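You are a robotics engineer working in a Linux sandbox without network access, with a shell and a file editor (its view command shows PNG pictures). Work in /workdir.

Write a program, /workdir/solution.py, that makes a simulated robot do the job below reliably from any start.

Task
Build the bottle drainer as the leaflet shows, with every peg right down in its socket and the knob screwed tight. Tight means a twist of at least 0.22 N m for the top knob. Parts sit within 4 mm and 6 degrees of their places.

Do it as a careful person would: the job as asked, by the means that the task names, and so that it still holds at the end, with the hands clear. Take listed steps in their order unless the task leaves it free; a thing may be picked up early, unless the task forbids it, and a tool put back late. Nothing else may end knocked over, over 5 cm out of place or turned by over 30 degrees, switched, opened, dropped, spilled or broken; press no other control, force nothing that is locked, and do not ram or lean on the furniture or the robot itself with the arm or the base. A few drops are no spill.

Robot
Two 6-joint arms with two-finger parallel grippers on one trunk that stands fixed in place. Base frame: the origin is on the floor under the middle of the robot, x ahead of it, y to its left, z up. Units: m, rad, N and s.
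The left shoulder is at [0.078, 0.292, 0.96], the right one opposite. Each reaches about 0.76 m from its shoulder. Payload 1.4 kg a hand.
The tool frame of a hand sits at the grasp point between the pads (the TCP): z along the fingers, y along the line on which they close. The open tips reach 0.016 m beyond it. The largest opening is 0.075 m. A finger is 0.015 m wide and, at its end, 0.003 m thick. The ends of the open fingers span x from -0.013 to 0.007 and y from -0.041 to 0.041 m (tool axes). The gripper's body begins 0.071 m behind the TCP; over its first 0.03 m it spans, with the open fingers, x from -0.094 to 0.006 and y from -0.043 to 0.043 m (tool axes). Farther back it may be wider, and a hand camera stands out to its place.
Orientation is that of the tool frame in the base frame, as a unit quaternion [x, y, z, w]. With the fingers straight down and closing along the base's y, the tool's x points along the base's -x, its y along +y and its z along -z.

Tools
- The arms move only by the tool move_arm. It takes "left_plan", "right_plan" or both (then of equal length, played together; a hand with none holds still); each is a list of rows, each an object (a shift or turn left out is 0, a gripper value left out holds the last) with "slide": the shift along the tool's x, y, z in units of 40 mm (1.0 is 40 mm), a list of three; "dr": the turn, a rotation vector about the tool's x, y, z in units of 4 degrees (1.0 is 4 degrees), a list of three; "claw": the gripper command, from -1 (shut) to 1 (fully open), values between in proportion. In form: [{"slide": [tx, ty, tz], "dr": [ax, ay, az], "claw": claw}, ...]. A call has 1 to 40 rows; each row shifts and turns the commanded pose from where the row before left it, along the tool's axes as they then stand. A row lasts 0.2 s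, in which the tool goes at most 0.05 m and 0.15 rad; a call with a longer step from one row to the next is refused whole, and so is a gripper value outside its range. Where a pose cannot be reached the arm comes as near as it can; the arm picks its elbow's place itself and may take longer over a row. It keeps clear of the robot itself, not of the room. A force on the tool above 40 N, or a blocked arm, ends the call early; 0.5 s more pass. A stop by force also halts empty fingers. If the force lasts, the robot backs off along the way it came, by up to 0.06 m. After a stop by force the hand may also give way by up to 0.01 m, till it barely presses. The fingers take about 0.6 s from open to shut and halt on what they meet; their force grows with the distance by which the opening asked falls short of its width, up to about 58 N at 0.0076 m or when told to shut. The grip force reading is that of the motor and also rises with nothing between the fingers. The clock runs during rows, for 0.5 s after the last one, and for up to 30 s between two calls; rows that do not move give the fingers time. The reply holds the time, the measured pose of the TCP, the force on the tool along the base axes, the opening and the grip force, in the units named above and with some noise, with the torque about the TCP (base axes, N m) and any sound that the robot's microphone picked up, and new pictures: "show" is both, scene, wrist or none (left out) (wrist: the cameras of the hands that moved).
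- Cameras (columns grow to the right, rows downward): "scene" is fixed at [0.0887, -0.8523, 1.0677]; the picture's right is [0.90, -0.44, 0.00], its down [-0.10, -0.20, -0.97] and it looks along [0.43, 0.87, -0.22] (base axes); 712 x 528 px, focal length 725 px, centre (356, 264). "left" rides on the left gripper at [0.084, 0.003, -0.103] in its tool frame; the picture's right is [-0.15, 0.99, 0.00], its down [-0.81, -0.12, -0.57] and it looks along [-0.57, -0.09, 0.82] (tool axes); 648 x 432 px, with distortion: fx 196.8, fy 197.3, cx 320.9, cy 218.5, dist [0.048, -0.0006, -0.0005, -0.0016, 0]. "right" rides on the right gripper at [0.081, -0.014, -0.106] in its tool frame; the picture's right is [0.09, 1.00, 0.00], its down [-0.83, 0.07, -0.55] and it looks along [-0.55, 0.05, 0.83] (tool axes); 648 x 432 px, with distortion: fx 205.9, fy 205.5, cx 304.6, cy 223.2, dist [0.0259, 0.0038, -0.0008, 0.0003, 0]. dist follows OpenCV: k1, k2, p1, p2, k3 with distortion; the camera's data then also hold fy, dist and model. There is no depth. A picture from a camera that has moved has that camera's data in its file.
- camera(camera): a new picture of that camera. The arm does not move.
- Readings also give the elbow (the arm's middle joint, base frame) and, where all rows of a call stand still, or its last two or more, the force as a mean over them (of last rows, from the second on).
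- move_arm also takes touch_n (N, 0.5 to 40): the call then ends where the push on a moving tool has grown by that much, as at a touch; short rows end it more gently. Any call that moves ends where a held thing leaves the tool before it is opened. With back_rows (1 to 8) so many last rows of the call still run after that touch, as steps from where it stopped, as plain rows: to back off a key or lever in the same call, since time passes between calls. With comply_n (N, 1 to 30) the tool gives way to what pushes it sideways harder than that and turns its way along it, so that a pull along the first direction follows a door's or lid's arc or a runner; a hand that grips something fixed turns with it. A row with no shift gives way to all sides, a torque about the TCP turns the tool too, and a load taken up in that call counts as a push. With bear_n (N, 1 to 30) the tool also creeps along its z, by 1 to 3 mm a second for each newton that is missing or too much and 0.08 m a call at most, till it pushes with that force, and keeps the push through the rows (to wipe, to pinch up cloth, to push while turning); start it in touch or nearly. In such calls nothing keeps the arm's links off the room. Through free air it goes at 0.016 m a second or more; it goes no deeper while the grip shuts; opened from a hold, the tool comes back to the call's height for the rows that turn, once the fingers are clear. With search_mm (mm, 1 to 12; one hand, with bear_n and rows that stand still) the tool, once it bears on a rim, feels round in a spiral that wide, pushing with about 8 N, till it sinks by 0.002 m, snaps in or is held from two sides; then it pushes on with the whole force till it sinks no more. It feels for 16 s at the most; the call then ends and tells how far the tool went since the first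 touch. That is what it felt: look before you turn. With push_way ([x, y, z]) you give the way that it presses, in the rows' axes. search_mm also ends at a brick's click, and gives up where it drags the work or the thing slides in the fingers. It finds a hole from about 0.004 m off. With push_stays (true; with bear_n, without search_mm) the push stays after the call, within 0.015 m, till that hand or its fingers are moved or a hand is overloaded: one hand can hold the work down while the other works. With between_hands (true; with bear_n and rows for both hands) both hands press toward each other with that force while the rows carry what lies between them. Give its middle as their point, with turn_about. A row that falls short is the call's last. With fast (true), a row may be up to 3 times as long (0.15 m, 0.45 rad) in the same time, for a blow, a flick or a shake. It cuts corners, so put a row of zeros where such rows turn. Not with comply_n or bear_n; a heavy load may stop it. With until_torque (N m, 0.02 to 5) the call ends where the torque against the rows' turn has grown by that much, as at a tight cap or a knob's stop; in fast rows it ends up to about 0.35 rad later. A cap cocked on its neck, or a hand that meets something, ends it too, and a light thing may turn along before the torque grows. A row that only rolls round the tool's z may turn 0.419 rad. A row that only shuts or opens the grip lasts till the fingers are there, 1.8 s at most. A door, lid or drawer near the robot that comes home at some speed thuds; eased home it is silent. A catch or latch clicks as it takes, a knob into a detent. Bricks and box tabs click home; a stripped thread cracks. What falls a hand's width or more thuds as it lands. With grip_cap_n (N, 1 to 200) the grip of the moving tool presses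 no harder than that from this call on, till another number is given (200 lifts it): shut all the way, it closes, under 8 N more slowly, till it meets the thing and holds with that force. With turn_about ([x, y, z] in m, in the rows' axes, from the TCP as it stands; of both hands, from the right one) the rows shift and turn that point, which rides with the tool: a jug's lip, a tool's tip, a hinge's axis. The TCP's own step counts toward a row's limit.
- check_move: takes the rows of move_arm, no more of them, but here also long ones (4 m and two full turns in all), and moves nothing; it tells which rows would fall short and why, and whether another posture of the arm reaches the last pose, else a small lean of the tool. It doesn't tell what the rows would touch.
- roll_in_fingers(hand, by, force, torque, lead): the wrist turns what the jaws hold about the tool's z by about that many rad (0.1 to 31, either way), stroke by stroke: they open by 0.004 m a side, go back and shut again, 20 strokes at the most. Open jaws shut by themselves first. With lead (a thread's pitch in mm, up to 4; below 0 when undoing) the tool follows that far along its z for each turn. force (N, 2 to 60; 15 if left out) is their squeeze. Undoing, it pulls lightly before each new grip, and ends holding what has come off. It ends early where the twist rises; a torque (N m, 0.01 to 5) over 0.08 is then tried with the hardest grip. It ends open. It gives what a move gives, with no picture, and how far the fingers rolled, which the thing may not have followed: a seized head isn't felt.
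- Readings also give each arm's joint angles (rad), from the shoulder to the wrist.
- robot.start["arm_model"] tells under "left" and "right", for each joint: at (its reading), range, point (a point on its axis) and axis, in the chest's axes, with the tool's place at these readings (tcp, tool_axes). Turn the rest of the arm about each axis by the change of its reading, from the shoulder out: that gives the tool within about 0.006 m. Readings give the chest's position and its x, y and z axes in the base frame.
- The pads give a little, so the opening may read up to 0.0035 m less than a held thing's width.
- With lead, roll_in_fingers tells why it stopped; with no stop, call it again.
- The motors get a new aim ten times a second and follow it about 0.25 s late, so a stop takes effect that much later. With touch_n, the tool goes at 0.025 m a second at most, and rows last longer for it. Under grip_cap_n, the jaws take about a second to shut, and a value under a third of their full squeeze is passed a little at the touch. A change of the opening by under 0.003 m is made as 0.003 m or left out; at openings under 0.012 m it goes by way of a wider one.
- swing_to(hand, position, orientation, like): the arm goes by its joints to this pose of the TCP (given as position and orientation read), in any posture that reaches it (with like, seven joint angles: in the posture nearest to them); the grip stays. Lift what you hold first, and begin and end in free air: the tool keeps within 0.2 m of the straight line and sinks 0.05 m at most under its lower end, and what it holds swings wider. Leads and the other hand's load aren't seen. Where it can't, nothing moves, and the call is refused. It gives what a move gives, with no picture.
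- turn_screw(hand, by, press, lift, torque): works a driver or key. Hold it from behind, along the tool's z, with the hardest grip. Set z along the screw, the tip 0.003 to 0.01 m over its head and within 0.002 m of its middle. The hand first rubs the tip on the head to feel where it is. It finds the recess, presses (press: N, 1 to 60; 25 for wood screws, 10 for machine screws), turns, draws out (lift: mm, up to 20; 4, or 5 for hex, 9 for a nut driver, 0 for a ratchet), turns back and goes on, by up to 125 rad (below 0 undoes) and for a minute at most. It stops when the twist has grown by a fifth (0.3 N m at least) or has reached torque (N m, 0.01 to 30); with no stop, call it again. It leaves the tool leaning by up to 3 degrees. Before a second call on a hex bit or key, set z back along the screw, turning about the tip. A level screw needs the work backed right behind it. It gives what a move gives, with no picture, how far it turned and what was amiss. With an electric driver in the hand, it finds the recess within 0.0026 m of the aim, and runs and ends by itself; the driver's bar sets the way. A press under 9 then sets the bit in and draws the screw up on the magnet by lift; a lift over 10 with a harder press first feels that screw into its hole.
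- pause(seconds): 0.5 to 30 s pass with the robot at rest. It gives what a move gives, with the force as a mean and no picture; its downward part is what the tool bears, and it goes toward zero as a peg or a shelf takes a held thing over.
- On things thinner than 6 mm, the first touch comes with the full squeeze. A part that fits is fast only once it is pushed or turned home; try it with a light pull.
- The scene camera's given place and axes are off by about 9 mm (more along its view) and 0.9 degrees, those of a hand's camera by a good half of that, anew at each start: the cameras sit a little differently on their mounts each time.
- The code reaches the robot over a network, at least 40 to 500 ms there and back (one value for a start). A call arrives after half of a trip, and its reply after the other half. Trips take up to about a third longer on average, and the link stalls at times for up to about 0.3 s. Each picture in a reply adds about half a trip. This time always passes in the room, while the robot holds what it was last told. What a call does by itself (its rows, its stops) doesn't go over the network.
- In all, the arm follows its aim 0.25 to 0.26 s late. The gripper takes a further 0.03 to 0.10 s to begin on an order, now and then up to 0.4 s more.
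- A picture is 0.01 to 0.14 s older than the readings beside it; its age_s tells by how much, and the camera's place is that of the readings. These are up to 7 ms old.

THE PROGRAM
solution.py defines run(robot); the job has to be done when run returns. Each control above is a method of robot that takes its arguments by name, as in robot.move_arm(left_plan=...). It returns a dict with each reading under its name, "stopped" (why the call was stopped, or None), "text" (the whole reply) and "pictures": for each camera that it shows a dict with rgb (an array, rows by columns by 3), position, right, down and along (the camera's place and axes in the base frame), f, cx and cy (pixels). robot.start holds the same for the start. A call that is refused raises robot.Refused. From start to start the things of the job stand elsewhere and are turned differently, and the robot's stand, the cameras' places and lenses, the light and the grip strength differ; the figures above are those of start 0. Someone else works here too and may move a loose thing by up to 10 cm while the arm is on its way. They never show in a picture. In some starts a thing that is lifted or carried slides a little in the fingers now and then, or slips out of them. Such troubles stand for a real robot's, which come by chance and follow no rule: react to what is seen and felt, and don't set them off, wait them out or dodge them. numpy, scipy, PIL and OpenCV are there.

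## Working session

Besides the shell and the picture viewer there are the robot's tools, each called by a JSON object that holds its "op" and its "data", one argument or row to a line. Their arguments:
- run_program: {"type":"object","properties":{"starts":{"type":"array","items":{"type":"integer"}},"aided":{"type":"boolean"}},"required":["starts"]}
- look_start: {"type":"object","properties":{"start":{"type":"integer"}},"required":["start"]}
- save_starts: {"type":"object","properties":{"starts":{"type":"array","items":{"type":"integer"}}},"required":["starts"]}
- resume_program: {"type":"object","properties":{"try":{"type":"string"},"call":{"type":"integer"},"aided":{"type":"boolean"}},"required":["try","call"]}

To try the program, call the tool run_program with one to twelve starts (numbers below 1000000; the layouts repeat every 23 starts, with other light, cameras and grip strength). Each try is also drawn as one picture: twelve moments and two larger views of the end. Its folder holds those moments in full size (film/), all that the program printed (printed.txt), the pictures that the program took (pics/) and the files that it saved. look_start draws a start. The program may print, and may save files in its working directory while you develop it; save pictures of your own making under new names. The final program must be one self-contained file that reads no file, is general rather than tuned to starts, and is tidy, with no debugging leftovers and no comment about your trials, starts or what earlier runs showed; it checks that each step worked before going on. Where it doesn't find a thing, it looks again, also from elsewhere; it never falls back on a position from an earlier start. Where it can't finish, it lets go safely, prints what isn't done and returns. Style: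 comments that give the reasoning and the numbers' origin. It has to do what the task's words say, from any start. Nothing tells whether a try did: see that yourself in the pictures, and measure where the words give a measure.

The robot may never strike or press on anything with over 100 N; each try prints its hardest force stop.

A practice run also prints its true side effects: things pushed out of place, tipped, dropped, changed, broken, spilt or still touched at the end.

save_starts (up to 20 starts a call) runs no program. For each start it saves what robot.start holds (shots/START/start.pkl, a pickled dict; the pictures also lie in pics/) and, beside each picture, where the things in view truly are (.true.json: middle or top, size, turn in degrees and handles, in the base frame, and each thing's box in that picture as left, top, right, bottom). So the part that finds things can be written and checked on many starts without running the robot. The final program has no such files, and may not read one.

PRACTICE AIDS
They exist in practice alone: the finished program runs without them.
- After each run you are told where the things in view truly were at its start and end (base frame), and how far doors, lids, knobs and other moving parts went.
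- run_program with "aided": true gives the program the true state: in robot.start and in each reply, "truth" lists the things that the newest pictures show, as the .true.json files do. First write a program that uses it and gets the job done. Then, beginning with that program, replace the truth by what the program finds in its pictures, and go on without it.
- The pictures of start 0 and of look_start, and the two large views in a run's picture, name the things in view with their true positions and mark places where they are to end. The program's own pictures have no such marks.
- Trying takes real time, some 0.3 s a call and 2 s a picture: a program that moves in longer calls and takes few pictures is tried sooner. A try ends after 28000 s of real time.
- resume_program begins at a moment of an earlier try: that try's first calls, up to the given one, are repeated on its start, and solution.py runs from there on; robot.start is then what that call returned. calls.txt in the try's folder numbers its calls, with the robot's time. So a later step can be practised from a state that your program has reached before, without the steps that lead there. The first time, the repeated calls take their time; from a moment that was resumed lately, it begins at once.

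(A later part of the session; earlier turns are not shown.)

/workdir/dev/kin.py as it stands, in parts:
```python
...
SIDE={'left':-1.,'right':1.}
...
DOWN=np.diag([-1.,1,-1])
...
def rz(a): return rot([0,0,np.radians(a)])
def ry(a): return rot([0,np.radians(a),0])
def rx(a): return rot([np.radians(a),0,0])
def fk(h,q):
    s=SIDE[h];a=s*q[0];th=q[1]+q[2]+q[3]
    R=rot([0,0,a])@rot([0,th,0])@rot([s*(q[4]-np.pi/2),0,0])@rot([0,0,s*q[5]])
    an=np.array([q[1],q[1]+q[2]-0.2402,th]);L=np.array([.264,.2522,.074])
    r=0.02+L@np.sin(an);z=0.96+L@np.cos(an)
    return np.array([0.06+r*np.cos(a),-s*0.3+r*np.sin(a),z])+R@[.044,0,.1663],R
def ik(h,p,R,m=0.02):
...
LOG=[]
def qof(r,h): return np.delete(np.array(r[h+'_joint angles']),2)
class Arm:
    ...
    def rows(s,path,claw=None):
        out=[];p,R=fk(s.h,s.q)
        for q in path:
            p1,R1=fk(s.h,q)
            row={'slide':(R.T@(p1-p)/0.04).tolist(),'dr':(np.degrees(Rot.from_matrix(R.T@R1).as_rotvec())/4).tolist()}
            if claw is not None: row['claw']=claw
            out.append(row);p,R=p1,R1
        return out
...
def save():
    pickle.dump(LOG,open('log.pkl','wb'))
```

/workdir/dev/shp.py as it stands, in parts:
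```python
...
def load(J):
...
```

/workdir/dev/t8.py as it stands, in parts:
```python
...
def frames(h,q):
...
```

View /workdir/dev/a.jpg

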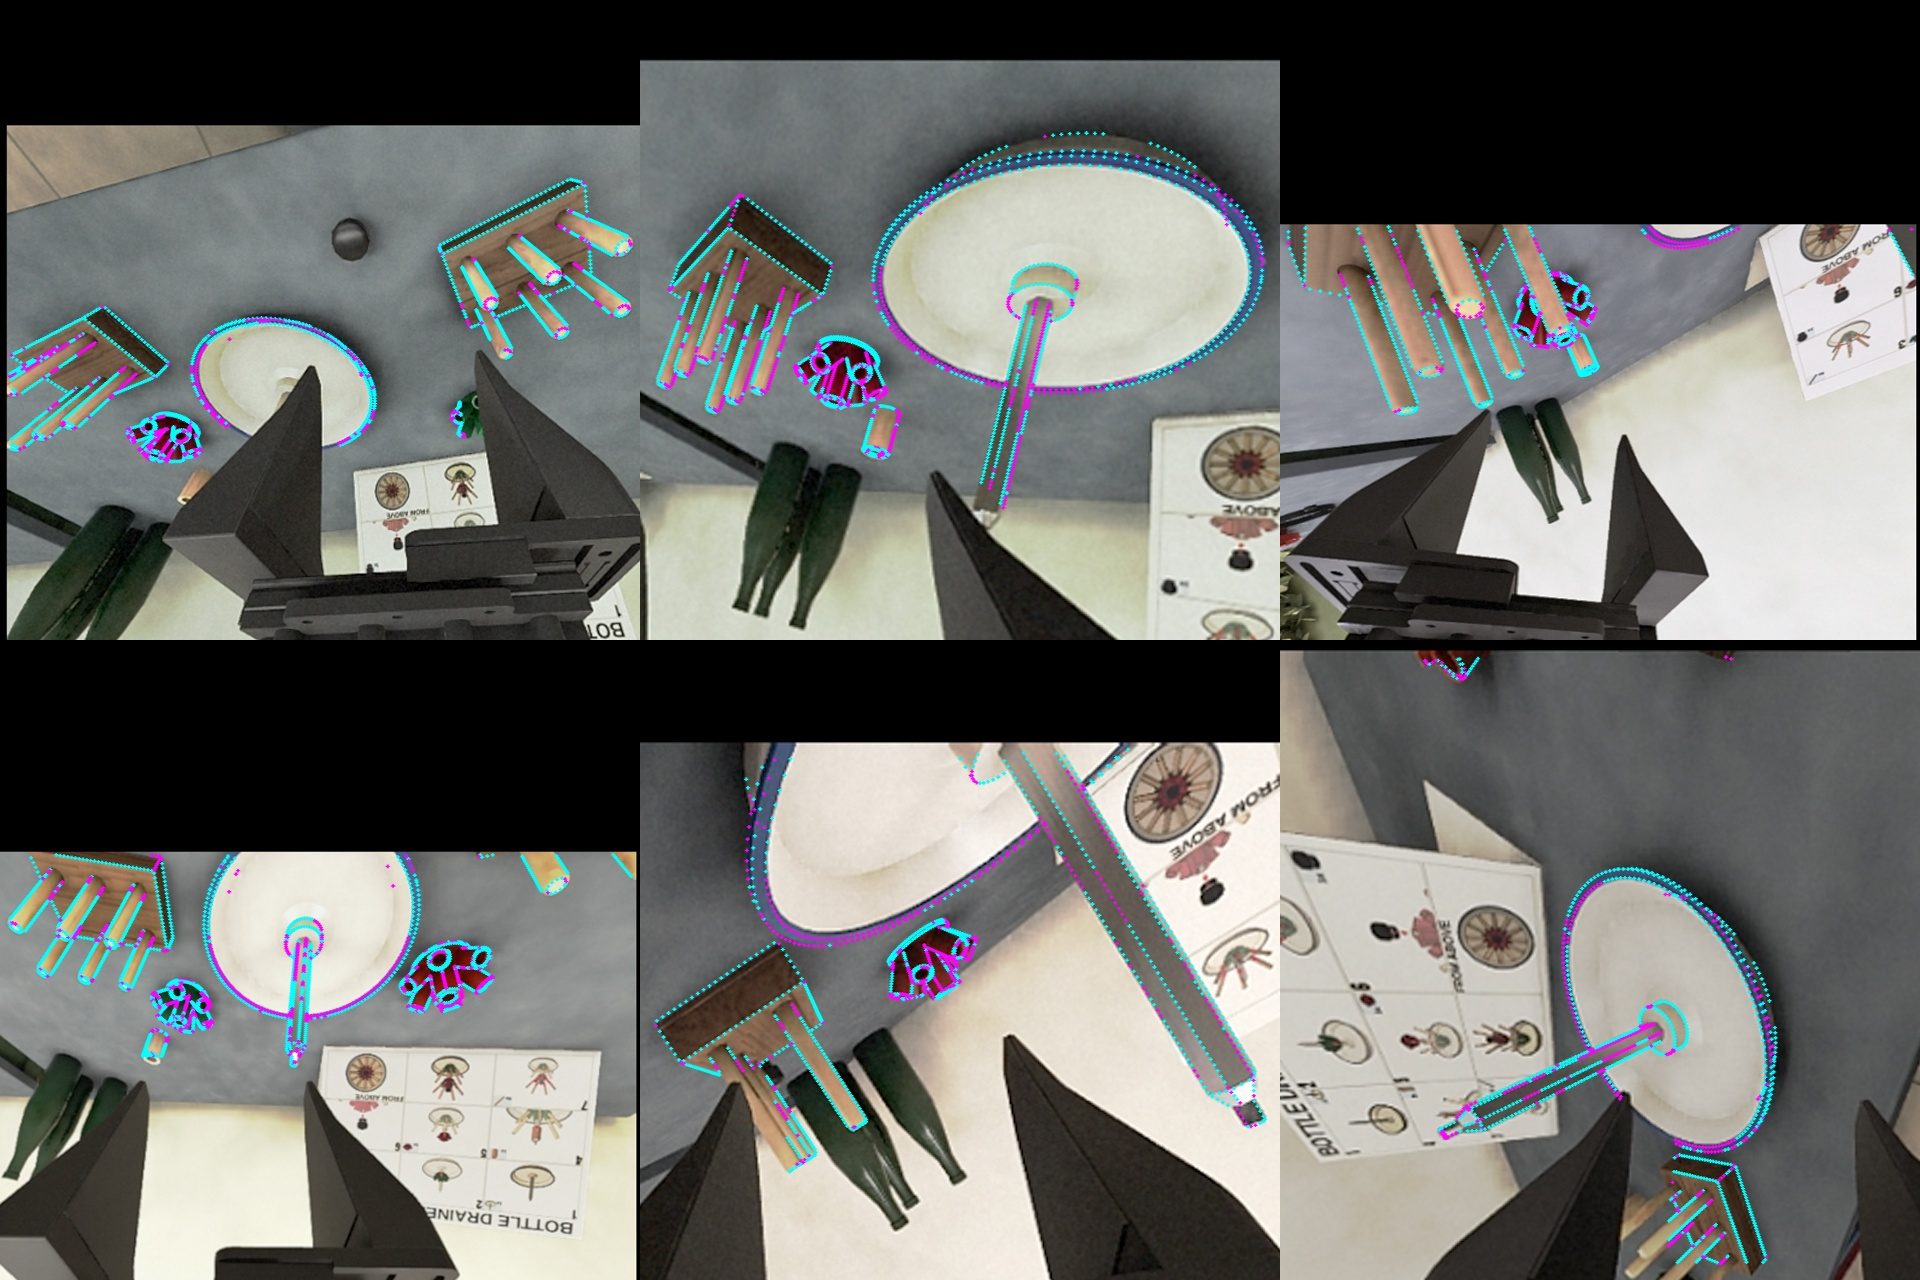

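```bash
cd /workdir/dev && python - <<'E'
from kin import *
np.set_printoptions(suppress=True,linewidth=200,precision=4)
L=pickle.load(open('../runs/006_start2/log.pkl','rb'))
for e in L[3:14]:
    r=e['r'];h=e['h']
    q=ik(h,np.array(r[h+'_position']),Rot.from_quat(r[h+'_orientation']).as_matrix())
    print(r[h+'_position'],r[h+'_orientation'],(q-qof(r,h))*1e3, (q/np.radians(.1))%1)
e=[e for e in L[5:] if e['r'].get('pictures')][0]
print({k:v for k,v in list(e['r']['pictures'].values())[0].items() if k!='rgb'})
print(L[2]['r']['text']);print(L[2]['r'].keys())
E
cd .. && cat dev/kin.py > solution.py && cat >> solution.py <<'E'
def run(robot):
    A={h:Arm(robot,h) for h in SIDE}
    def both(Q,tag,n=1,hold=0):
        pl={}
        for h,a in A.items():
            path=[a.q+(Q[h]-a.q)*(i+1)/n for i in range(n)]+[Q[h]]*hold
            pl[h+'_plan']=a.rows(path);a.q=Q[h]
        r=robot.move_arm(**pl);r.pop('truth',None)
        LOG.append(dict(tag=tag,Q=dict(Q),r=r))
        if 'out of reach' in r['text'] or r['stopped']: print(tag,r['text'][:200])
    try:
        for pi,P in enumerate([{'left':np.array([0,.75,1.0,.6,1.57,0]),'right':np.array([0,.35,1.7,.3,1.9,.5])},{'left':np.array([0,.2,1.9,.2,1.2,-1.]),'right':np.array([0,.95,.6,.5,1.3,0])}]):
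            both(P,'go',20,1)
            for k in range(2):
                r=robot.pause(seconds=3);LOG.append(dict(tag='pause',Q=dict(P),r=r))
            o=0
            for st,n in((.03,2),(.004,5),(-.006,14),(.006,14),(-.06,1),(.06,1),(-.045,1),(.045,1)):
                for i in range(n):
                    o+=st;both({h:P[h]+o*np.array([.4,1,1,1,.6,.6]) for h in P},'p%d'%pi)
            # decaying dither
            for rep in range(2):
                pl={};Q={h:P[h]+.02*rep for h in P}
                for h,a in A.items():
                    path=[Q[h]+np.array([.008,.025,.025,.025,.014,.014])*s*np.array([1,1,-1,1,1,1]) for s in(1.5,-1.4,1.3,-1.2,1.1,-1,.9,-.8,0)]
                    pl[h+'_plan']=a.rows(path);a.q=Q[h]
                r=robot.move_arm(**pl);LOG.append(dict(tag='dither',Q=Q,r=r))
        h='left';q=np.array([0.1,.5,1.4,.6,1.57,0]);p,R=fk(h,q)
        r=robot.swing_to(hand=h,position=p.tolist(),orientation=Rot.from_matrix(R).as_quat().tolist(),like=np.insert(q,2,0).tolist());print(r['text'][:300]);A[h].q=q
        P={h:a.q for h,a in A.items()};LOG.append(dict(tag='swing',Q=P,r=r))
        both(P,'still')
        for o in(.08,0,-.08,0): both({h:P[h]+o for h in P},'after',4,1)
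    finally: save()
E
```

```text
[0.2783, -0.4215, 0.9993] [0.215, 0.974, -0.02, 0.076] [-2.1165  0.9773 -0.3508  1.7603 -0.046  -1.3033] [0.0273 0.6095 0.5394 0.7788 0.7985 0.1569]
[0.4724, 0.2465, 1.0601] [0.507, 0.755, 0.032, 0.416] [-1.1364  1.1491 -1.673   1.2504 -1.5045 -0.5875] [0.6233 0.4269 0.0522 0.7829 0.9082 0.7698]
[0.4724, 0.2465, 1.0601] [0.507, 0.755, 0.032, 0.416] [-1.1364  1.1491 -1.673   1.2504 -1.5045 -0.5875] [0.6233 0.4269 0.0522 0.7829 0.9082 0.7698]
[0.5153, 0.2527, 0.9521] [0.411, 0.812, -0.18, 0.375] [-1.3101 -0.9091  1.5408 -0.5097 -1.2192 -1.3186] [0.9964 0.4414 0.0035 0.5643 0.0879 0.1594]
[0.5153, 0.2527, 0.9521] [0.411, 0.812, -0.18, 0.375] [-1.3101 -0.9091  1.5408 -0.5097 -1.2192 -1.3186] [0.9964 0.4414 0.0035 0.5643 0.0879 0.1594]
[0.2847, 0.1629, 0.9138] [0.339, 0.679, -0.564, 0.326] [ 0.5657 -0.5807  1.9542 -2.1209  0.9362  2.5636] [0.3202 0.54   0.3    0.5888 0.3449 0.471 ]
[0.3554, 0.2389, 0.8502] [0.459, 0.707, -0.313, 0.439] [ 0.1353 -0.686  -0.6194 -1.1667  1.015  -0.0651] [0.984  0.7501 0.7049 0.3822 0.8396 0.2246]
[0.3554, 0.2389, 0.8502] [0.459, 0.707, -0.313, 0.439] [ 0.1353 -0.686  -0.6194 -1.1667  1.015  -0.0651] [0.984  0.7501 0.7049 0.3822 0.8396 0.2246]
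[0.3611, 0.2825, 0.8962] [0.376, 0.807, -0.05, 0.452] [-0.2354 -0.7369 -0.6992  2.3962  0.0184 -0.9865] [0.7969 0.7721 0.4395 0.1735 0.8759 0.6843]
[0.4646, 0.2718, 0.9045] [0.287, 0.802, -0.115, 0.511] [-0.8298 -1.3618  0.6056 -0.9128 -1.5245 -1.3897] [0.6237 0.3482 0.0722 0.6285 0.8956 0.4758]
[0.4646, 0.2718, 0.9045] [0.287, 0.802, -0.115, 0.511] [-0.8298 -1.3618  0.6056 -0.9128 -1.5245 -1.3897] [0.6237 0.3482 0.0722 0.6285 0.8956 0.4758]
{'position': array([0.4009, 0.3518, 1.0858]), 'right': array([0.7495, 0.4681, 0.4681]), 'down': array([-0.2971, -0.3939,  0.8697]), 'along': array([ 0.5915, -0.791 , -0.1562]), 'f': 256.4, 'cx': 311.2, 'cy': 221.3, 'fy': 256.9, 'dist': array([-0.0006, -0.005 ,  0.0021, -0.0004,  0.    ]), 'model': 'radial', 'age_s': 0.109}
time: 3.3
left_position: [0.2794, 0.4218, 0.9984]
left_orientation: [-0.214, 0.974, 0.02, 0.077]
left_ft_force: [1.0, 1.9, 0.5]
left_ft_torque: [-0.01, 0.0, 0.01]
left_finger_gap: 0.075
left_grip_force: 0.1
left_joint angles: [-0.497, -0.058, 0.0, 1.792, 1.246, 1.567, -0.065]
left_elbow: [0.0641, 0.302, 1.2239]
right_position: [0.2783, -0.4215, 0.9993]
right_orientation: [0.215, 0.974, -0.02, 0.076]
right_ft_force: [2.5, -1.1, 1.4]
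right_ft_torque: [0.0, 0.08, 0.01]
right_finger_gap: 0.075
right_grip_force: 0.0
right_joint angles: [-0.497, -0.061, 0.0, 1.792, 1.251, 1.567, -0.063]
right_elbow: [0.063, -0.302, 1.2241]
right joints allow a turn about the tool's z of: [2.269, -2.094]
chest position: [-0.0001, -0.0, 0.9602]
chest axes: [[1.0, 0.0, 0.0], [0.0, 1.0, 0.0], [0.0, 0.0, 1.0]]
dict_keys(['stopped', 'text', 'time', 'left_position', 'left_orientation', 'left_ft_force', 'left_ft_torque', 'left_finger_gap', 'left_grip_force', 'left_joint angles', 'left_elbow', 'right_position', 'right_orientation', 'right_ft_force', 'right_ft_torque', 'right_finger_gap', 'right_grip_force', 'right_joint angles', 'right_elbow', "right joints allow a turn about the tool's z of", 'chest position', 'chest axes', 'truth', 'pictures'])
```

{"op": "run_program", "data": {
  "starts": [1,2,3],
  "aided": true
}}

```text
start 1: the program crashed; ended at 47 s after 39 calls; force stops 0; side effects: none; picture: runs/007_start1/film.png
truly, at the start (base frame, m): drip dish middle [0.518, -0.08, 0.823], turned -175.0 degrees; green hub middle [0.738, -0.171, 0.747], turned 77.0 degrees; red hub middle [0.708, 0.171, 0.747], turned 151.0 degrees; drainer peg middle [0.5, 0.217, 0.783], turned 154.0 degrees; drainer peg middle [0.551, 0.21, 0.783], turned -76.0 degrees; drainer peg middle [0.493, 0.172, 0.783], turned 173.0 degrees; drainer peg middle [0.544, 0.164, 0.783], turned 94.0 degrees; drainer peg middle [0.486, 0.126, 0.783], turned -8.0 degrees; drainer peg middle [0.537, 0.118, 0.783], turned 92.0 degrees; drainer peg middle [0.505, -0.33, 0.783], turned 147.0 degrees; drainer peg middle [0.554, -0.346, 0.783], turned -144.0 degrees; drainer peg middle [0.491, -0.374, 0.783], turned 162.0 degrees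; drainer peg middle [0.54, -0.39, 0.783], turned -81.0 degrees; drainer peg middle [0.477, -0.419, 0.783], turned 17.0 degrees; drainer peg middle [0.526, -0.434, 0.783], turned -61.0 degrees; wooden spacer middle [0.695, 0.285, 0.747], turned -108.0 degrees
truly, at the end (base frame, m): drip dish middle [0.518, -0.08, 0.823], turned -175.0 degrees; green hub middle [0.738, -0.171, 0.747], turned 77.0 degrees; red hub middle [0.708, 0.171, 0.747], turned 151.0 degrees; drainer peg middle [0.5, 0.217, 0.783], turned 154.0 degrees; drainer peg middle [0.551, 0.21, 0.783], turned -76.0 degrees; drainer peg middle [0.493, 0.172, 0.783], turned 173.0 degrees; drainer peg middle [0.544, 0.164, 0.783], turned 94.0 degrees; drainer peg middle [0.486, 0.126, 0.783], turned -8.0 degrees; drainer peg middle [0.537, 0.118, 0.783], turned 92.0 degrees; drainer peg middle [0.505, -0.33, 0.783], turned 147.0 degrees; drainer peg middle [0.554, -0.346, 0.783], turned -144.0 degrees; drainer peg middle [0.491, -0.374, 0.783], turned 162.0 degrees; drainer peg middle [0.54, -0.39, 0.783], turned -81.0 degrees; drainer peg middle [0.477, -0.419, 0.783], turned 17.0 degrees; drainer peg middle [0.526, -0.434, 0.783], turned -61.0 degrees; wooden spacer middle [0.695, 0.285, 0.747], turned -108.0 degrees
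Traceback (most recent call last):
  File "solution.py", line 94, in run
    o+=st;both({h:P[h]+o*np.array([.4,1,1,1,.6,.6]) for h in P},'p%d'%pi)
          ~~~~^^^^^^^^^^^^^^^^^^^^^^^^^^^^^^^^^^^^^^^^^^^^^^^^^^^^^^^^^^^
  File "solution.py", line 83, in both
    r=robot.move_arm(**pl);r.pop('truth',None)
Refused: row 1 steps farther than a row can; nothing moved

start 2: the program crashed; ended at 42 s after 39 calls; force stops 0; side effects: none; picture: runs/007_start2/film.png
truly, at the start (base frame, m): drip dish middle [0.556, 0.007, 0.829], turned -116.0 degrees; green hub middle [0.638, -0.206, 0.749], turned 43.0 degrees; red hub middle [0.648, 0.182, 0.749], turned -68.0 degrees; drainer peg middle [0.433, 0.295, 0.787], turned -148.0 degrees; drainer peg middle [0.487, 0.294, 0.787], turned 114.0 degrees; drainer peg middle [0.432, 0.247, 0.787], turned -175.0 degrees; drainer peg middle [0.486, 0.246, 0.787], turned 117.0 degrees; drainer peg middle [0.431, 0.198, 0.787], turned 33.0 degrees; drainer peg middle [0.485, 0.197, 0.787], turned 51.0 degrees; drainer peg middle [0.456, -0.17, 0.787], turned 16.0 degrees; drainer peg middle [0.506, -0.19, 0.787], turned -23.0 degrees; drainer peg middle [0.438, -0.215, 0.787], turned -133.0 degrees; drainer peg middle [0.489, -0.235, 0.787], turned 2.0 degrees; drainer peg middle [0.421, -0.26, 0.787], turned 99.0 degrees; drainer peg middle [0.471, -0.28, 0.787], turned 19.0 degrees; wooden spacer middle [0.723, -0.314, 0.749], turned 106.0 degrees
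truly, at the end (base frame, m): drip dish middle [0.556, 0.007, 0.829], turned -116.0 degrees; green hub middle [0.638, -0.206, 0.749], turned 43.0 degrees; red hub middle [0.648, 0.182, 0.749], turned -68.0 degrees; drainer peg middle [0.433, 0.295, 0.787], turned -148.0 degrees; drainer peg middle [0.487, 0.294, 0.787], turned 114.0 degrees; drainer peg middle [0.432, 0.247, 0.787], turned -175.0 degrees; drainer peg middle [0.486, 0.246, 0.787], turned 117.0 degrees; drainer peg middle [0.431, 0.198, 0.787], turned 33.0 degrees; drainer peg middle [0.485, 0.197, 0.787], turned 51.0 degrees; drainer peg middle [0.456, -0.17, 0.787], turned 16.0 degrees; drainer peg middle [0.506, -0.19, 0.787], turned -23.0 degrees; drainer peg middle [0.438, -0.215, 0.787], turned -133.0 degrees; drainer peg middle [0.489, -0.235, 0.787], turned 2.0 degrees; drainer peg middle [0.421, -0.26, 0.787], turned 99.0 degrees; drainer peg middle [0.471, -0.28, 0.787], turned 19.0 degrees; wooden spacer middle [0.723, -0.314, 0.749], turned 106.0 degrees
Traceback (most recent call last):
  File "solution.py", line 94, in run
    o+=st;both({h:P[h]+o*np.array([.4,1,1,1,.6,.6]) for h in P},'p%d'%pi)
          ~~~~^^^^^^^^^^^^^^^^^^^^^^^^^^^^^^^^^^^^^^^^^^^^^^^^^^^^^^^^^^^
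  File "solution.py", line 83, in both
    r=robot.move_arm(**pl);r.pop('truth',None)
Refused: row 1 steps farther than a row can; nothing moved

start 3: the program crashed; ended at 48 s after 39 calls; force stops 0; side effects: none; picture: runs/007_start3/film.png
truly, at the start (base frame, m): drip dish middle [0.462, -0.093, 0.822], turned -29.0 degrees; green hub middle [0.539, 0.405, 0.749], turned 17.0 degrees; red hub middle [0.695, -0.3, 0.749], turned 17.0 degrees; drainer peg middle [0.435, 0.206, 0.784], turned 72.0 degrees; drainer peg middle [0.481, 0.224, 0.784], turned 140.0 degrees; drainer peg middle [0.452, 0.164, 0.784], turned 176.0 degrees; drainer peg middle [0.498, 0.183, 0.784], turned 176.0 degrees; drainer peg middle [0.469, 0.123, 0.784], turned 138.0 degrees; drainer peg middle [0.514, 0.141, 0.784], turned -71.0 degrees; drainer peg middle [0.435, -0.316, 0.784], turned 149.0 degrees; drainer peg middle [0.469, -0.28, 0.784], turned 38.0 degrees; drainer peg middle [0.468, -0.347, 0.784], turned 172.0 degrees; drainer peg middle [0.502, -0.311, 0.784], turned -96.0 degrees; drainer peg middle [0.5, -0.378, 0.784], turned 8.0 degrees; drainer peg middle [0.534, -0.342, 0.784], turned 86.0 degrees; wooden spacer middle [0.62, 0.268, 0.749], turned -124.0 degrees
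truly, at the end (base frame, m): drip dish middle [0.462, -0.093, 0.822], turned -29.0 degrees; green hub middle [0.539, 0.405, 0.749], turned 17.0 degrees; red hub middle [0.695, -0.3, 0.749], turned 17.0 degrees; drainer peg middle [0.435, 0.206, 0.784], turned 72.0 degrees; drainer peg middle [0.481, 0.224, 0.784], turned 140.0 degrees; drainer peg middle [0.452, 0.164, 0.784], turned 176.0 degrees; drainer peg middle [0.498, 0.183, 0.784], turned 176.0 degrees; drainer peg middle [0.469, 0.123, 0.784], turned 138.0 degrees; drainer peg middle [0.514, 0.141, 0.784], turned -71.0 degrees; drainer peg middle [0.435, -0.316, 0.784], turned 149.0 degrees; drainer peg middle [0.469, -0.28, 0.784], turned 38.0 degrees; drainer peg middle [0.468, -0.347, 0.784], turned 172.0 degrees; drainer peg middle [0.502, -0.311, 0.784], turned -96.0 degrees; drainer peg middle [0.5, -0.378, 0.784], turned 8.0 degrees; drainer peg middle [0.534, -0.342, 0.784], turned 86.0 degrees; wooden spacer middle [0.62, 0.268, 0.749], turned -124.0 degrees
Traceback (most recent call last):
  File "solution.py", line 94, in run
    o+=st;both({h:P[h]+o*np.array([.4,1,1,1,.6,.6]) for h in P},'p%d'%pi)
          ~~~~^^^^^^^^^^^^^^^^^^^^^^^^^^^^^^^^^^^^^^^^^^^^^^^^^^^^^^^^^^^
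  File "solution.py", line 83, in both
    r=robot.move_arm(**pl);r.pop('truth',None)
Refused: row 1 steps farther than a row can; nothing moved
```

```bash
cd /workdir && sed -i "s/for h in P},'p%d'%pi)/for h in P},'p%d'%pi,1+int(abs(st)>.04))/" solution.py && cat > dev/t12.py <<'E'
from kin import *
import sys,glob
import cv2
np.set_printoptions(suppress=True,linewidth=200,precision=0)
L=pickle.load(open(f'../runs/{sys.argv[1]}/log.pkl','rb'))
for e in L:
    r=e['r']
    if e['tag']=='go': Q0=e['Q']
    print('%-6s'%e['tag'],'%4d'%((e['Q']['left']-Q0['left'])[1]*1e3),*[' '.join('%4d'%round(v) for v in (qof(r,h)-e['Q'][h])*1e3)+' |' for h in SIDE],r['left_ft_force'])
E
cd dev; python t12.py 007_start1
```

```text
go        0   -3  -12    4   11    1   -9 |    5  -10   -5   11   -8  -10 | [-1.8, 1.0, -0.4]
pause     0   -3  -12    4   11    1   -9 |    5  -10   -5   11   -8  -10 | [-1.6, 0.7, 0.2]
pause     0   -3  -12    4   11    1   -9 |    5  -10   -5   11   -8  -10 | [-1.5, 0.3, 0.1]
p0       30   -3  -21    3  -16   -7   -9 |   -2  -17   -4  -11  -12   -8 | [-2.5, 0.1, -0.1]
p0       60   -1  -18   -2  -11   -4  -10 |   -7  -12   -4  -11   -7   -5 | [2.9, 0.0, 0.7]
p0       64   -3  -16    2  -10   -8  -12 |   -3  -14   -3   -8   -2   -2 | [0.6, 0.0, 0.7]
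p0       68   -3  -13   -3   -1   -7   -3 |   -6  -13   -5   -5   -5   -5 | [0.4, 0.2, 0.3]
p0       72   -3  -12   -6   -2   -6   -6 |   -6  -15   -2   -5   -7   -2 | [-0.7, 0.3, 0.5]
p0       76   -2  -13   -6   -4   -5   -8 |   -6  -16   -6   -9  -10   -5 | [-2.9, 0.8, 0.3]
p0       80   -2  -17   -3   -8   -4   -8 |   -6  -16    4  -12   -9   -3 | [1.2, 0.9, 0.7]
p0       74   -4   -7   -2    7   -1   -6 |   -4  -10    8   -4   -5    2 | [-6.6, 0.1, -1.1]
p0       68   -1   -1    0    6    0   -1 |   -3   -6    5    7   -2    4 | [-3.3, 1.1, -1.3]
p0       62    1    5    1   10    4    1 |   -1    0   10   12    2    4 | [-1.4, 0.8, -0.7]
p0       56    1   13    3   11    2    3 |   -1    6   10    7    3    0 | [-3.3, -0.4, -1.2]
p0       50    3   17    4   15    6    1 |    3   12    9    8    7    6 | [-1.0, -0.8, -1.8]
p0       44    3   18    3    5    4    4 |    3   16   10    7    6    6 | [5.5, 0.2, 1.3]
p0       38    4   17    7    6    9    7 |    4   13    7    2    9    4 | [2.9, -0.3, 0.1]
p0       32    3   21   -1   14    6    7 |    4   12    8   -2    6    5 | [-2.9, -0.2, -2.3]
p0       26    4   23    5   11    6    8 |    6   13    9    0   11    4 | [-0.4, -0.3, -0.4]
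p0       20    2   21    6   12    3    9 |    2   17    4    6    6    6 | [-1.1, 0.4, -1.2]
p0       14    4   20    4   11    9    9 |    3   18    3    4    5    5 | [1.1, 0.1, 0.0]
p0        8    6   24    4   12   10   11 |    4   16    8    6    6    3 | [0.3, -0.7, -1.5]
p0        2    6   18    2    7   14    9 |    4   15    7    5    3    5 | [-0.3, 0.0, -0.4]
p0       -4    5   22    6   10   12   12 |    4   15    6    8    4    6 | [-1.0, -0.2, -2.0]
p0        2    2   16    2    0    9    9 |    1   11    0    3    1    3 | [-2.6, -0.1, -1.7]
p0        8    0    8   -3   -6    3    4 |   -1    5   -5   -3   -3   -1 | [2.5, -1.1, 0.5]
p0       14   -1    4   -2   -7    2    1 |   -1   -1   -5   -5   -4   -2 | [-0.5, -0.1, 0.0]
p0       20   -3   -2    3   -2   -4   -3 |   -3   -7   -8   -6   -8   -4 | [-5.6, -0.6, -1.8]
p0       26   -3   -8   -1   -6   -3   -4 |   -5  -11    0   -3   -8   -6 | [-2.8, 0.6, -0.5]
p0       32   -4  -11   -7   -2   -1   -5 |   -6  -15   -2   -4  -11   -4 | [-6.7, 0.3, -0.9]
p0       38   -5  -17    0   -6   -3   -6 |   -5  -14   -3   -6   -5   -5 | [-0.6, 0.4, 0.3]
p0       44   -6  -14   -6   -3   -6   -7 |   -6  -15   -4   -5  -10   -2 | [1.7, 0.3, 1.2]
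p0       50   -4  -16  -10   -6   -3   -6 |   -6  -14   -1  -10   -5   -5 | [-0.6, 0.0, -0.2]
p0       56   -3  -12   -7   -2   -5   -6 |   -6  -15    0   -9   -9   -7 | [-4.6, 0.1, -0.9]
p0       62   -6  -14  -11   -6   -7   -7 |   -8  -16   -4   -6  -10   -3 | [2.2, -0.7, 1.3]
p0       68   -4  -13   -5   -5   -7  -10 |   -4  -13    0    4   -7   -2 | [0.3, 1.2, 1.1]
p0       74   -6  -16   -4   -7   -8   -9 |   -7  -16    1   -7   -8   -3 | [-0.7, -0.3, 0.3]
p0       80   -2  -11   -5   -5   -5  -10 |   -4  -15   -2   -5   -7   -2 | [0.0, 0.6, 0.2]
```

{"op": "run_program", "data": {
  "starts": [4],
  "aided": true
}}

```text
start 4: the program crashed; ended at 55 s after 43 calls; force stops 0; side effects: none; picture: runs/008_start4/film.png
truly, at the start (base frame, m): drip dish middle [0.527, -0.038, 0.812], turned -177.0 degrees; green hub middle [0.632, 0.203, 0.742], turned 110.0 degrees; red hub middle [0.478, -0.244, 0.742], turned -137.0 degrees; drainer peg middle [0.45, 0.266, 0.775], turned 96.0 degrees; drainer peg middle [0.492, 0.288, 0.775], turned 151.0 degrees; drainer peg middle [0.47, 0.228, 0.775], turned 158.0 degrees; drainer peg middle [0.512, 0.25, 0.775], turned -18.0 degrees; drainer peg middle [0.491, 0.19, 0.775], turned 143.0 degrees; drainer peg middle [0.533, 0.212, 0.775], turned 123.0 degrees; drainer peg middle [0.287, -0.221, 0.775], turned 60.0 degrees; drainer peg middle [0.335, -0.223, 0.775], turned -155.0 degrees; drainer peg middle [0.285, -0.264, 0.775], turned -47.0 degrees; drainer peg middle [0.333, -0.266, 0.775], turned -19.0 degrees; drainer peg middle [0.283, -0.307, 0.775], turned 18.0 degrees; drainer peg middle [0.331, -0.309, 0.775], turned 149.0 degrees; wooden spacer middle [0.535, -0.44, 0.742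], turned 101.0 degrees
truly, at the end (base frame, m): drip dish middle [0.527, -0.038, 0.812], turned -177.0 degrees; green hub middle [0.632, 0.203, 0.742], turned 110.0 degrees; red hub middle [0.478, -0.244, 0.742], turned -137.0 degrees; drainer peg middle [0.45, 0.266, 0.775], turned 96.0 degrees; drainer peg middle [0.492, 0.288, 0.775], turned 151.0 degrees; drainer peg middle [0.47, 0.228, 0.775], turned 158.0 degrees; drainer peg middle [0.512, 0.25, 0.775], turned -18.0 degrees; drainer peg middle [0.491, 0.19, 0.775], turned 143.0 degrees; drainer peg middle [0.533, 0.212, 0.775], turned 123.0 degrees; drainer peg middle [0.287, -0.221, 0.775], turned 60.0 degrees; drainer peg middle [0.335, -0.223, 0.775], turned -155.0 degrees; drainer peg middle [0.285, -0.264, 0.775], turned -47.0 degrees; drainer peg middle [0.333, -0.266, 0.775], turned -19.0 degrees; drainer peg middle [0.283, -0.307, 0.775], turned 18.0 degrees; drainer peg middle [0.331, -0.309, 0.775], turned 149.0 degrees; wooden spacer middle [0.535, -0.44, 0.742], turned 101.0 degrees
Traceback (most recent call last):
  File "solution.py", line 101, in run
    r=robot.move_arm(**pl);LOG.append(dict(tag='dither',Q=Q,r=r))
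Refused: row 1 steps farther than a row can; nothing moved
```

```bash
cd /workdir && cat dev/kin.py > solution.py && cat >> solution.py <<'E'
def run(robot):
    A={h:Arm(robot,h) for h in SIDE}
    def play(paths,tag,claw=None,**kw):
        pl={}
        for h in paths:
            pl[h+'_plan']=A[h].rows(paths[h],claw)
        try: r=robot.move_arm(**pl,**kw)
        except robot.Refused as e: print(tag,e);return
        for h in paths: A[h].q=paths[h][-1]
        r.pop('truth',None)
        LOG.append(dict(tag=tag,Q={h:a.q for h,a in A.items()},r=r))
        if 'out of reach' in r['text'] or r['stopped']: print(tag,r['text'][:200])
    def both(Q,tag,n=1,hold=0,**kw):
        play({h:[A[h].q+(Q[h]-A[h].q)*(i+1)/n for i in range(n)]+[Q[h]]*hold for h in Q},tag,**kw)
    def swing(h,q):
        p,R=fk(h,q)
        try: r=robot.swing_to(hand=h,position=p.tolist(),orientation=Rot.from_matrix(R).as_quat().tolist(),like=np.insert(q,2,0).tolist())
        except robot.Refused as e: print('swing',e);return
        print(r['text'][:80]);A[h].q=q
        LOG.append(dict(tag='swing',Q={h:a.q for h,a in A.items()},r=r))
    zt=[t for t in robot.start['truth'] if 'dish' in t['name']][0]['foot_top_z'][0]
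    try:
        R={'left':rz(-15)@ry(-45)@DOWN,'right':rz(30)@ry(-30)@DOWN};p={'left':np.array([.55,.2,.95]),'right':np.array([.5,-.2,.93])}
        ax={'left':np.array([0,0,1.]),'right':np.array([-.4,-.4,.82])}
        at=lambda d:{h:ik(h,p[h]+d*ax[h],R[h]) for h in A}
        both(at(0),'go',20,1,claw=-1)
        for n in(2,5,15):
            for k in range(6):
                both(at(.03),'up',2);both(at(0),'dn%d'%n,n)
        for amp in(1,1.5):
            for k in range(6):
                Q=at(.001*k)
                play({h:[Q[h]+amp*np.array([.005,.017,-.006,-.009,.008,.008])*s for s in(1.5,-1.4,1.3,-1.2,1.1,-1,.9,-.8,0)] for h in A},'dith%g'%amp)
        swing('left',at(.05)['left']);swing('left',qof(LOG[-1]['r'],'left'))
        for k in range(2): both(at(.03),'up',2);both(at(0),'dn5',5)
        R={'left':rz(30)@ry(-40)@DOWN,'right':rz(-5)@rx(-20)@ry(-25)@DOWN};p={'left':np.array([.52,.5,zt]),'right':np.array([.45,-.5,zt])};ax['right']=ax['left']
        both(at(.22),'go',20);both(at(.04),'go',10)
        for d in(.03,.02,.01,0,-.01,-.02,-.03,-.04,-.06,-.08,-.06,-.04,-.02,0,.02,.04): both(at(d),'z%d'%(d*1e3),2,3)
        both({'left':at(-.06)['left']},'touch',20,touch_n=4)
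        swing('left',at(.06)['left'])
        both(at(.09),'up',3);both(at(.06),'dn',3)
    finally: save()
E
```

```text
(no output)
```

{"op": "run_program", "data": {
  "starts": [2],
  "aided": true
}}

```text
start 2: the program ran to its end; ended at 139 s after 77 calls; force stops 2, the hardest at 45 N; side effects: none; picture: runs/009_start2/film.png
truly, at the start (base frame, m): drip dish middle [0.556, 0.007, 0.829], turned -116.0 degrees; green hub middle [0.638, -0.206, 0.749], turned 43.0 degrees; red hub middle [0.648, 0.182, 0.749], turned -68.0 degrees; drainer peg middle [0.433, 0.295, 0.787], turned -148.0 degrees; drainer peg middle [0.487, 0.294, 0.787], turned 114.0 degrees; drainer peg middle [0.432, 0.247, 0.787], turned -175.0 degrees; drainer peg middle [0.486, 0.246, 0.787], turned 117.0 degrees; drainer peg middle [0.431, 0.198, 0.787], turned 33.0 degrees; drainer peg middle [0.485, 0.197, 0.787], turned 51.0 degrees; drainer peg middle [0.456, -0.17, 0.787], turned 16.0 degrees; drainer peg middle [0.506, -0.19, 0.787], turned -23.0 degrees; drainer peg middle [0.438, -0.215, 0.787], turned -133.0 degrees; drainer peg middle [0.489, -0.235, 0.787], turned 2.0 degrees; drainer peg middle [0.421, -0.26, 0.787], turned 99.0 degrees; drainer peg middle [0.471, -0.28, 0.787], turned 19.0 degrees; wooden spacer middle [0.723, -0.314, 0.749], turned 106.0 degrees
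truly, at the end (base frame, m): drip dish middle [0.556, 0.007, 0.829], turned -116.0 degrees; green hub middle [0.638, -0.206, 0.749], turned 43.0 degrees; red hub middle [0.648, 0.182, 0.749], turned -68.0 degrees; drainer peg middle [0.433, 0.295, 0.787], turned -148.0 degrees; drainer peg middle [0.487, 0.294, 0.787], turned 114.0 degrees; drainer peg middle [0.432, 0.247, 0.787], turned -175.0 degrees; drainer peg middle [0.486, 0.246, 0.787], turned 117.0 degrees; drainer peg middle [0.431, 0.198, 0.787], turned 33.0 degrees; drainer peg middle [0.485, 0.197, 0.787], turned 51.0 degrees; drainer peg middle [0.489, -0.235, 0.787], turned 2.0 degrees; drainer peg middle [0.421, -0.26, 0.787], turned 99.0 degrees; drainer peg middle [0.471, -0.28, 0.787], turned 19.0 degrees; wooden spacer middle [0.723, -0.314, 0.749], turned 106.0 degrees; top knob middle [0.468, 0.362, 0.737], turned -36.0 degrees; peg block middle [0.459, 0.246, 0.734], turned -91.0 degrees; peg block middle [0.464, -0.225, 0.734], turned -112.0 degrees
time: 92.1
left_position: [0.5496, 0.2004, 0.988]
left_orientation: [0.121, 0.92
time: 93.0
left_position: [0.5502, 0.2006, 0.9888]
left_orientation: [0.121, 0.9
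z-30 time: 116.7
left_position: [0.5232, 0.4991, 0.733]
left_orientation: [-0.237, 0.908, 0.086, 0.336]
left_ft_force: [0.1, -1.7, 3.2]
left_ft_torque: [0.01, 0.08, 0.03]
left_finger_gap: 0.0
left_grip_for
z-80 time: 121.1
left_position: [0.5302, 0.5005, 0.7329]
left_orientation: [-0.234, 0.903, 0.087, 0.349]
left_ft_force: [-0.5, -1.0, 1.4]
left_ft_torque: [0.0, 0.08, 0.0]
left_finger_gap: 0.0
left_grip_for
time: 136.5
left_position: [0.5194, 0.4974, 0.7706]
left_orientation: [-0.239, 0
```

```bash
cd /workdir && cat > dev/t12.py <<'E'
from t8 import *
from kin import qof,SIDE,fk
import sys
L=pickle.load(open(f'../runs/{sys.argv[1]}/log.pkl','rb'))
f=lambda v,k='%4.0f':' '.join(k%x for x in v)
for e in L:
    r=e['r']
    if e['tag']=='up': continue
    o=[]
    for h in SIDE:
        q=qof(r,h);F,T=frames(h,q);o+=[f((q-e['Q'][h])*1e3),':',f((np.array(r[h+'_position'])-fk(h,e['Q'][h])[0])*1e3,'%5.1f')]
        if e['tag'][0]=='z':
            W=np.array(r.get(h+'_mean force',r[h+'_ft_force']));tau=[(A[:3,:3]@a)@(np.cross(T[:3,3]-A[:3,3],W)+r[h+'_ft_torque']) for A,a in F];o+=['F',f(W,'%4.1f'),'tau',f(tau,'%5.2f')]
        o+=['|']
    print('%-7s'%e['tag'],r['time'],*o)
E
cd dev; python t12.py 009_start2
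```

```text
go      4.8   -4  -17   13   12    3   -7 :  -4.8   3.2   2.2 |   -3  -13   12   12   12   -4 :  -4.9  -3.9   0.4 |
dn2     6.9   -6  -16  -12   15    1   -7 :   0.5   3.1   9.8 |   -3  -12    7   14    1   -2 :  -4.3  -2.0   1.4 |
dn2     9.0   -2  -12  -12   10    3   -7 :   1.5   1.2   8.8 |   -4  -12    3   12    1   -2 :  -2.5  -3.1   3.0 |
dn2     11.1   -2  -10  -13   10    3   -6 :   1.6   1.5   8.3 |   -8   -8    0   14    1   -6 :  -1.8  -3.9   2.7 |
dn2     13.1   -2  -10  -17   17    3   -6 :   1.2   1.6   8.7 |   -6  -10   -2   16    0   -6 :  -1.7  -3.7   3.4 |
dn2     15.2   -4  -10  -15   15    3   -6 :   1.0   2.0   8.2 |   -4   -8   -2   17    0   -4 :  -2.6  -2.7   3.2 |
dn2     17.3   -2   -9  -19   17    3   -6 :   1.7   1.2   9.4 |   -3  -17   -4   12    1   -2 :  -0.9  -1.3   7.3 |
dn5     20.0   -2   -9  -13   17    3   -6 :   0.4   1.7   7.4 |   -3  -13   -4   12    0   -2 :  -1.3  -1.5   5.4 |
dn5     22.7   -2   -9  -15   13    1   -7 :   1.7   1.6   8.0 |   -4  -13   -4   14    0   -4 :  -1.2  -2.3   5.6 |
dn5     25.4   -2   -9  -13   13    3   -6 :   1.1   1.7   7.9 |   -3  -12   -4   17    0   -4 :  -2.1  -2.0   4.7 |
dn5     28.1   -2   -9  -10   13    3   -6 :   0.2   1.5   6.6 |   -4  -15   -4   14    0   -6 :  -1.4  -2.5   6.7 |
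dn5     30.8   -2   -9  -17   17    3   -6 :   1.1   1.5   8.2 |   -6  -15   -4   16    0   -6 :  -1.2  -3.2   6.5 |
dn5     33.5   -1   -9  -15   19    3   -6 :   0.8   1.0   7.8 |   -3  -13   -2   12    1   -4 :  -1.4  -1.8   5.2 |
dn15    38.2   -2  -10  -12   13    3   -6 :   0.6   1.3   7.0 |   -3  -13   -2   14    0   -4 :  -1.3  -1.7   5.3 |
dn15    42.8   -2   -9  -15   17    3   -6 :   0.8   1.5   7.9 |   -3  -12   -2    9    0   -4 :  -0.5  -1.7   5.5 |
dn15    47.6   -2   -9  -13   17    3   -6 :   0.2   1.3   7.1 |   -3  -10   -2   12    0   -4 :  -2.0  -1.7   3.5 |
dn15    52.3   -2  -10  -13   17    3   -6 :  -0.1   1.7   7.1 |   -1   -8   -2   10    0   -2 :  -1.5  -0.6   3.0 |
dn15    57.0   -2  -10  -10   15    3   -6 :   0.2   1.3   6.3 |   -1   -8   -2   10    0   -2 :  -1.5  -0.9   3.4 |
dn15    61.7   -2   -9  -17   19    3   -6 :   0.6   1.3   8.1 |    1   -5   -2    7    0   -2 :  -1.1   0.0   1.4 |
dith1   64.2   -1    0  -12    6    5   -2 :   1.7   0.6   2.9 |    4   11    5   -9    0    5 :   0.1   2.1  -5.4 |
dith1   66.6    1    3   -5    5    3   -0 :   0.7  -0.9   0.5 |    2    9    3   -5    1    1 :  -0.3   1.0  -4.6 |
dith1   69.0   -1    2   -2    6    1   -0 :  -0.7   0.0  -0.8 |    6   11    0   -5    2    2 :   0.3   2.7  -4.3 |
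dith1   71.5    1    1    3    1    1    1 :  -0.8  -0.2  -1.5 |    5   13    0  -10    1    7 :   1.7   2.5  -4.6 |
dith1   73.9    3    1    4    5    3    1 :  -1.5  -0.6  -2.0 |    4   11    2  -10    2    3 :   0.7   2.3  -5.3 |
dith1   76.5    1   -1    7    1    5    1 :  -1.4  -0.4  -1.9 |    5   13    3   -8    2    3 :   0.5   2.5  -5.1 |
dith1.5 79.0    1    2   -1    5    1   -2 :  -0.5  -0.7  -1.0 |    4    8    3  -11    1    5 :   0.7   1.8  -4.1 |
dith1.5 81.4    3    1    5    5    3   -0 :  -2.4  -1.0  -2.7 |    4    7    3   -5    1    5 :  -0.6   2.1  -4.0 |
dith1.5 83.8   -1   -0   -0    5    1   -0 :  -0.9   0.3  -1.0 |    5    7    9   -3   -1    2 :  -2.2   2.3  -5.8 |
dith1.5 86.3   -1    3   -3    6   -1    3 :  -0.3  -0.4  -1.0 |    3    9    3   -3    1    3 :  -0.9   1.7  -5.1 |
dith1.5 88.7   -1    5   -3    5   -1   -4 :  -0.0   0.0  -1.3 |    7   11    2  -10    5    8 :   0.8   3.3  -4.9 |
dith1.5 91.2    1    4   -2    9   -1    1 :  -1.3  -0.8  -2.3 |    5    7   10  -11    3    3 :  -0.6   1.5  -5.0 |
swing   92.1   -2   17   10   -7   -2   -0 :  -0.4   0.4 -12.0 |    5    7   10  -11    3    3 :  -0.6   1.4  -4.9 |
swing   93.0    0    2   -1    0    0    0 :   0.3   0.1   0.0 |    5    7   10  -11    3    3 :  -0.6   1.3  -4.9 |
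dn5     95.6   -1   -7   -1    5   -2   -0 :  -0.3   0.0   3.5 |   -3   -6    5    7   -2   -4 :  -2.1  -1.7   0.4 |
dn5     98.3   -1   -7  -10   13   -1   -0 :   0.2  -0.1   5.5 |   -3   -5    5    3   -2   -4 :  -1.3  -1.5   0.2 |
go      103.1    4  -13   15  -15   -8   -8 :   0.6  -2.4   2.4 |    8   25   -9    2  -14    8 :   3.8   4.7  -8.2 |
go      105.7    2  -18   -5    8   -8   -8 :   4.1   0.3   8.7 |    6   -4  -13    8  -14    8 :   6.1   3.5   3.0 |
z30     107.3    2  -22    4    4   -8   -8 :   2.2  -0.8   8.2 F  0.3  0.1  0.9 tau  0.05 -0.49 -0.39 -0.16 -0.05  0.01 |    6   -4  -11   11  -14    8 :   5.1   3.9   2.7 F  0.1 -0.0  1.2 tau  0.05 -0.46 -0.29 -0.07 -0.02 -0.04 |
z20     109.0    2  -18    5    3   -8   -8 :   1.6  -1.3   6.9 F -0.2 -0.4  1.4 tau  0.16 -0.54 -0.21 -0.05 -0.04 -0.04 |    8   -7  -10   12  -14    8 :   5.6   4.0   3.9 F -0.3 -0.2  1.7 tau -0.10 -0.61 -0.26 -0.03  0.07 -0.06 |
z10     110.6    2  -18    7    8   -8   -8 :   0.6  -1.5   6.2 F -0.7 -0.4  1.1 tau  0.07 -0.30  0.06  0.10 -0.03 -0.00 |    8  -34  -10   36  -12    8 :   5.4   3.8  12.6 F -3.9  3.0  8.9 tau  0.43 -2.63 -0.15  0.38  0.19 -0.03 |
z0      112.3   -0  -40   10   20   -8   -8 :   1.2  -0.8  13.5 F -4.3 -1.9  6.0 tau  0.08 -1.75  0.25  0.33 -0.03 -0.04 |   12  -60   -6   60    2    8 :   5.2   3.6  21.3 F -6.7  5.5 15.4 tau  0.82 -4.52 -0.21  0.68  0.35  0.00 |
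z-10    113.9   -0  -67   15   42   -8   -8 :   1.3  -0.8  22.9 F -9.9 -4.1 13.7 tau -0.09 -4.11  0.47  0.66  0.14 -0.06 |   19  -84   -4   82   14    6 :   5.5   3.8  29.9 F -8.6  7.6 21.7 tau  1.34 -6.51 -0.58  0.80  0.49 -0.10 |
z-20    115.5   -0  -95   22   62   -8   -8 :   1.6  -0.8  32.1 F -15.7 -7.0 21.6 tau  0.13 -6.43  0.84  1.05  0.11 -0.07 |   29 -107   -3  106   40    8 :   5.8   4.4  38.0 F -11.5 11.2 29.4 tau  2.14 -8.78 -0.71  1.08  0.65 -0.06 |
z-30    116.7    2 -129   23   92   -8   -9 :   3.2  -0.9  44.0 F  0.1 -1.7  3.2 tau  0.78 -1.36 -0.63 -0.21 -0.19  0.06 |   31 -152   -7  179   66    5 :   1.1   2.5  53.5 F  0.0  0.7  2.2 tau  0.23 -0.78 -0.35 -0.04  0.10 -0.03 |
z-40    118.3    4 -153   32   97   -8   -9 :   5.8  -0.3  53.5 F -2.8 -1.1  4.3 tau -0.06 -1.39 -0.02  0.12  0.05 -0.02 |   31 -176    1  167   61    5 :   7.5   1.3  62.7 F -3.5  2.3  7.7 tau  0.21 -2.26 -0.10  0.34  0.32 -0.06 |
z-60    120.0    2 -210   56  119   -8   -9 :   7.6   0.8  71.9 F -13.0 -5.5 18.1 tau  0.01 -5.50  0.56  0.77  0.12 -0.10 |   41 -230   19  206   86    5 :   7.7   1.5  79.8 F -9.5  7.3 20.6 tau  1.00 -5.98 -0.09  0.98  0.75 -0.10 |
z-80    121.1    4 -276   78  157  -10   -9 :  10.2   0.5  93.9 F -0.5 -1.0  1.4 tau  0.37 -0.42  0.00  0.07 -0.09  0.00 |   59 -299   31  284  138    5 :   4.6   2.5 102.8 F -0.3  0.6  3.5 tau  0.18 -1.24 -0.52 -0.04  0.18 -0.10 |
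z-60    122.8    5 -241   51  153  -10   -9 :  10.4   0.1  84.9 F  2.1  0.4 -1.6 tau  0.22  0.30 -0.40 -0.27 -0.13  0.07 |   59 -254    5  260  134    5 :   7.0   2.7  91.8 F  1.8 -0.3 -1.3 tau  0.18  0.16 -0.44 -0.31 -0.13  0.04 |
z-40    124.4    5 -232   29  167  -10   -9 :   9.5  -0.4  84.0 F  1.6  0.6 -1.6 tau  0.06  0.40 -0.22 -0.19 -0.05  0.01 |   61 -243  -18  268  131    5 :   6.6   3.4  90.8 F  1.1 -0.1 -1.5 tau  0.13  0.40 -0.07 -0.14 -0.08  0.03 |
z-20    126.0    5 -225   12  176  -10   -9 :   8.5  -0.8  84.1 F  1.7  0.5 -1.4 tau  0.16  0.30 -0.29 -0.25 -0.06 -0.01 |   62 -231  -36  284  133    6 :   4.2   5.6  89.5 F  0.0  0.1 -1.3 tau  0.04  0.52  0.32  0.09 -0.08  0.01 |
z0      127.7    5 -216    0  189  -10   -9 :   4.6  -2.3  80.8 F  0.4  0.1 -1.3 tau  0.04  0.52  0.22  0.03 -0.00  0.02 |   66 -217  -62  299  133   12 :   4.5   7.2  89.1 F -0.3 -0.0 -1.6 tau -0.05  0.72  0.54  0.19 -0.03 -0.01 |
z20     129.3    5 -203  -19  197  -10   -9 :   3.7  -2.8  79.9 F -0.1 -0.2 -1.6 tau  0.04  0.80  0.60  0.25 -0.03  0.04 |   68 -199  -90  311  133   15 :   5.2   8.0  89.1 F  0.4 -0.5 -1.9 tau -0.09  0.70  0.34  0.01 -0.04 -0.01 |
z40     131.0    5 -192  -37  203  -10   -9 :   2.8  -2.7  79.4 F  0.4  0.0 -1.4 tau  0.10  0.60  0.30  0.05 -0.03 -0.02 |   75 -180 -119  322  133   20 :   6.5  10.6  88.9 F -0.1 -0.8 -1.6 tau -0.32  0.65  0.43  0.08  0.03 -0.01 |
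touch   135.6    4 -276   53  172  -12   -9 :  12.0   2.0  98.7 |   75 -180 -119  322  133   20 :   6.5  10.6  88.9 |
swing   136.5    2   19    5  -16   -8   -4 :  -0.6  -2.6  -8.4 |   75 -180 -119  322  133   20 :   6.5  10.6  88.9 |
dn      139.0    4  -11  -10   11   -7   -4 :   4.1  -1.1   7.0 |   80 -191 -163  348  133   29 :  11.5  12.2 105.4 |
```

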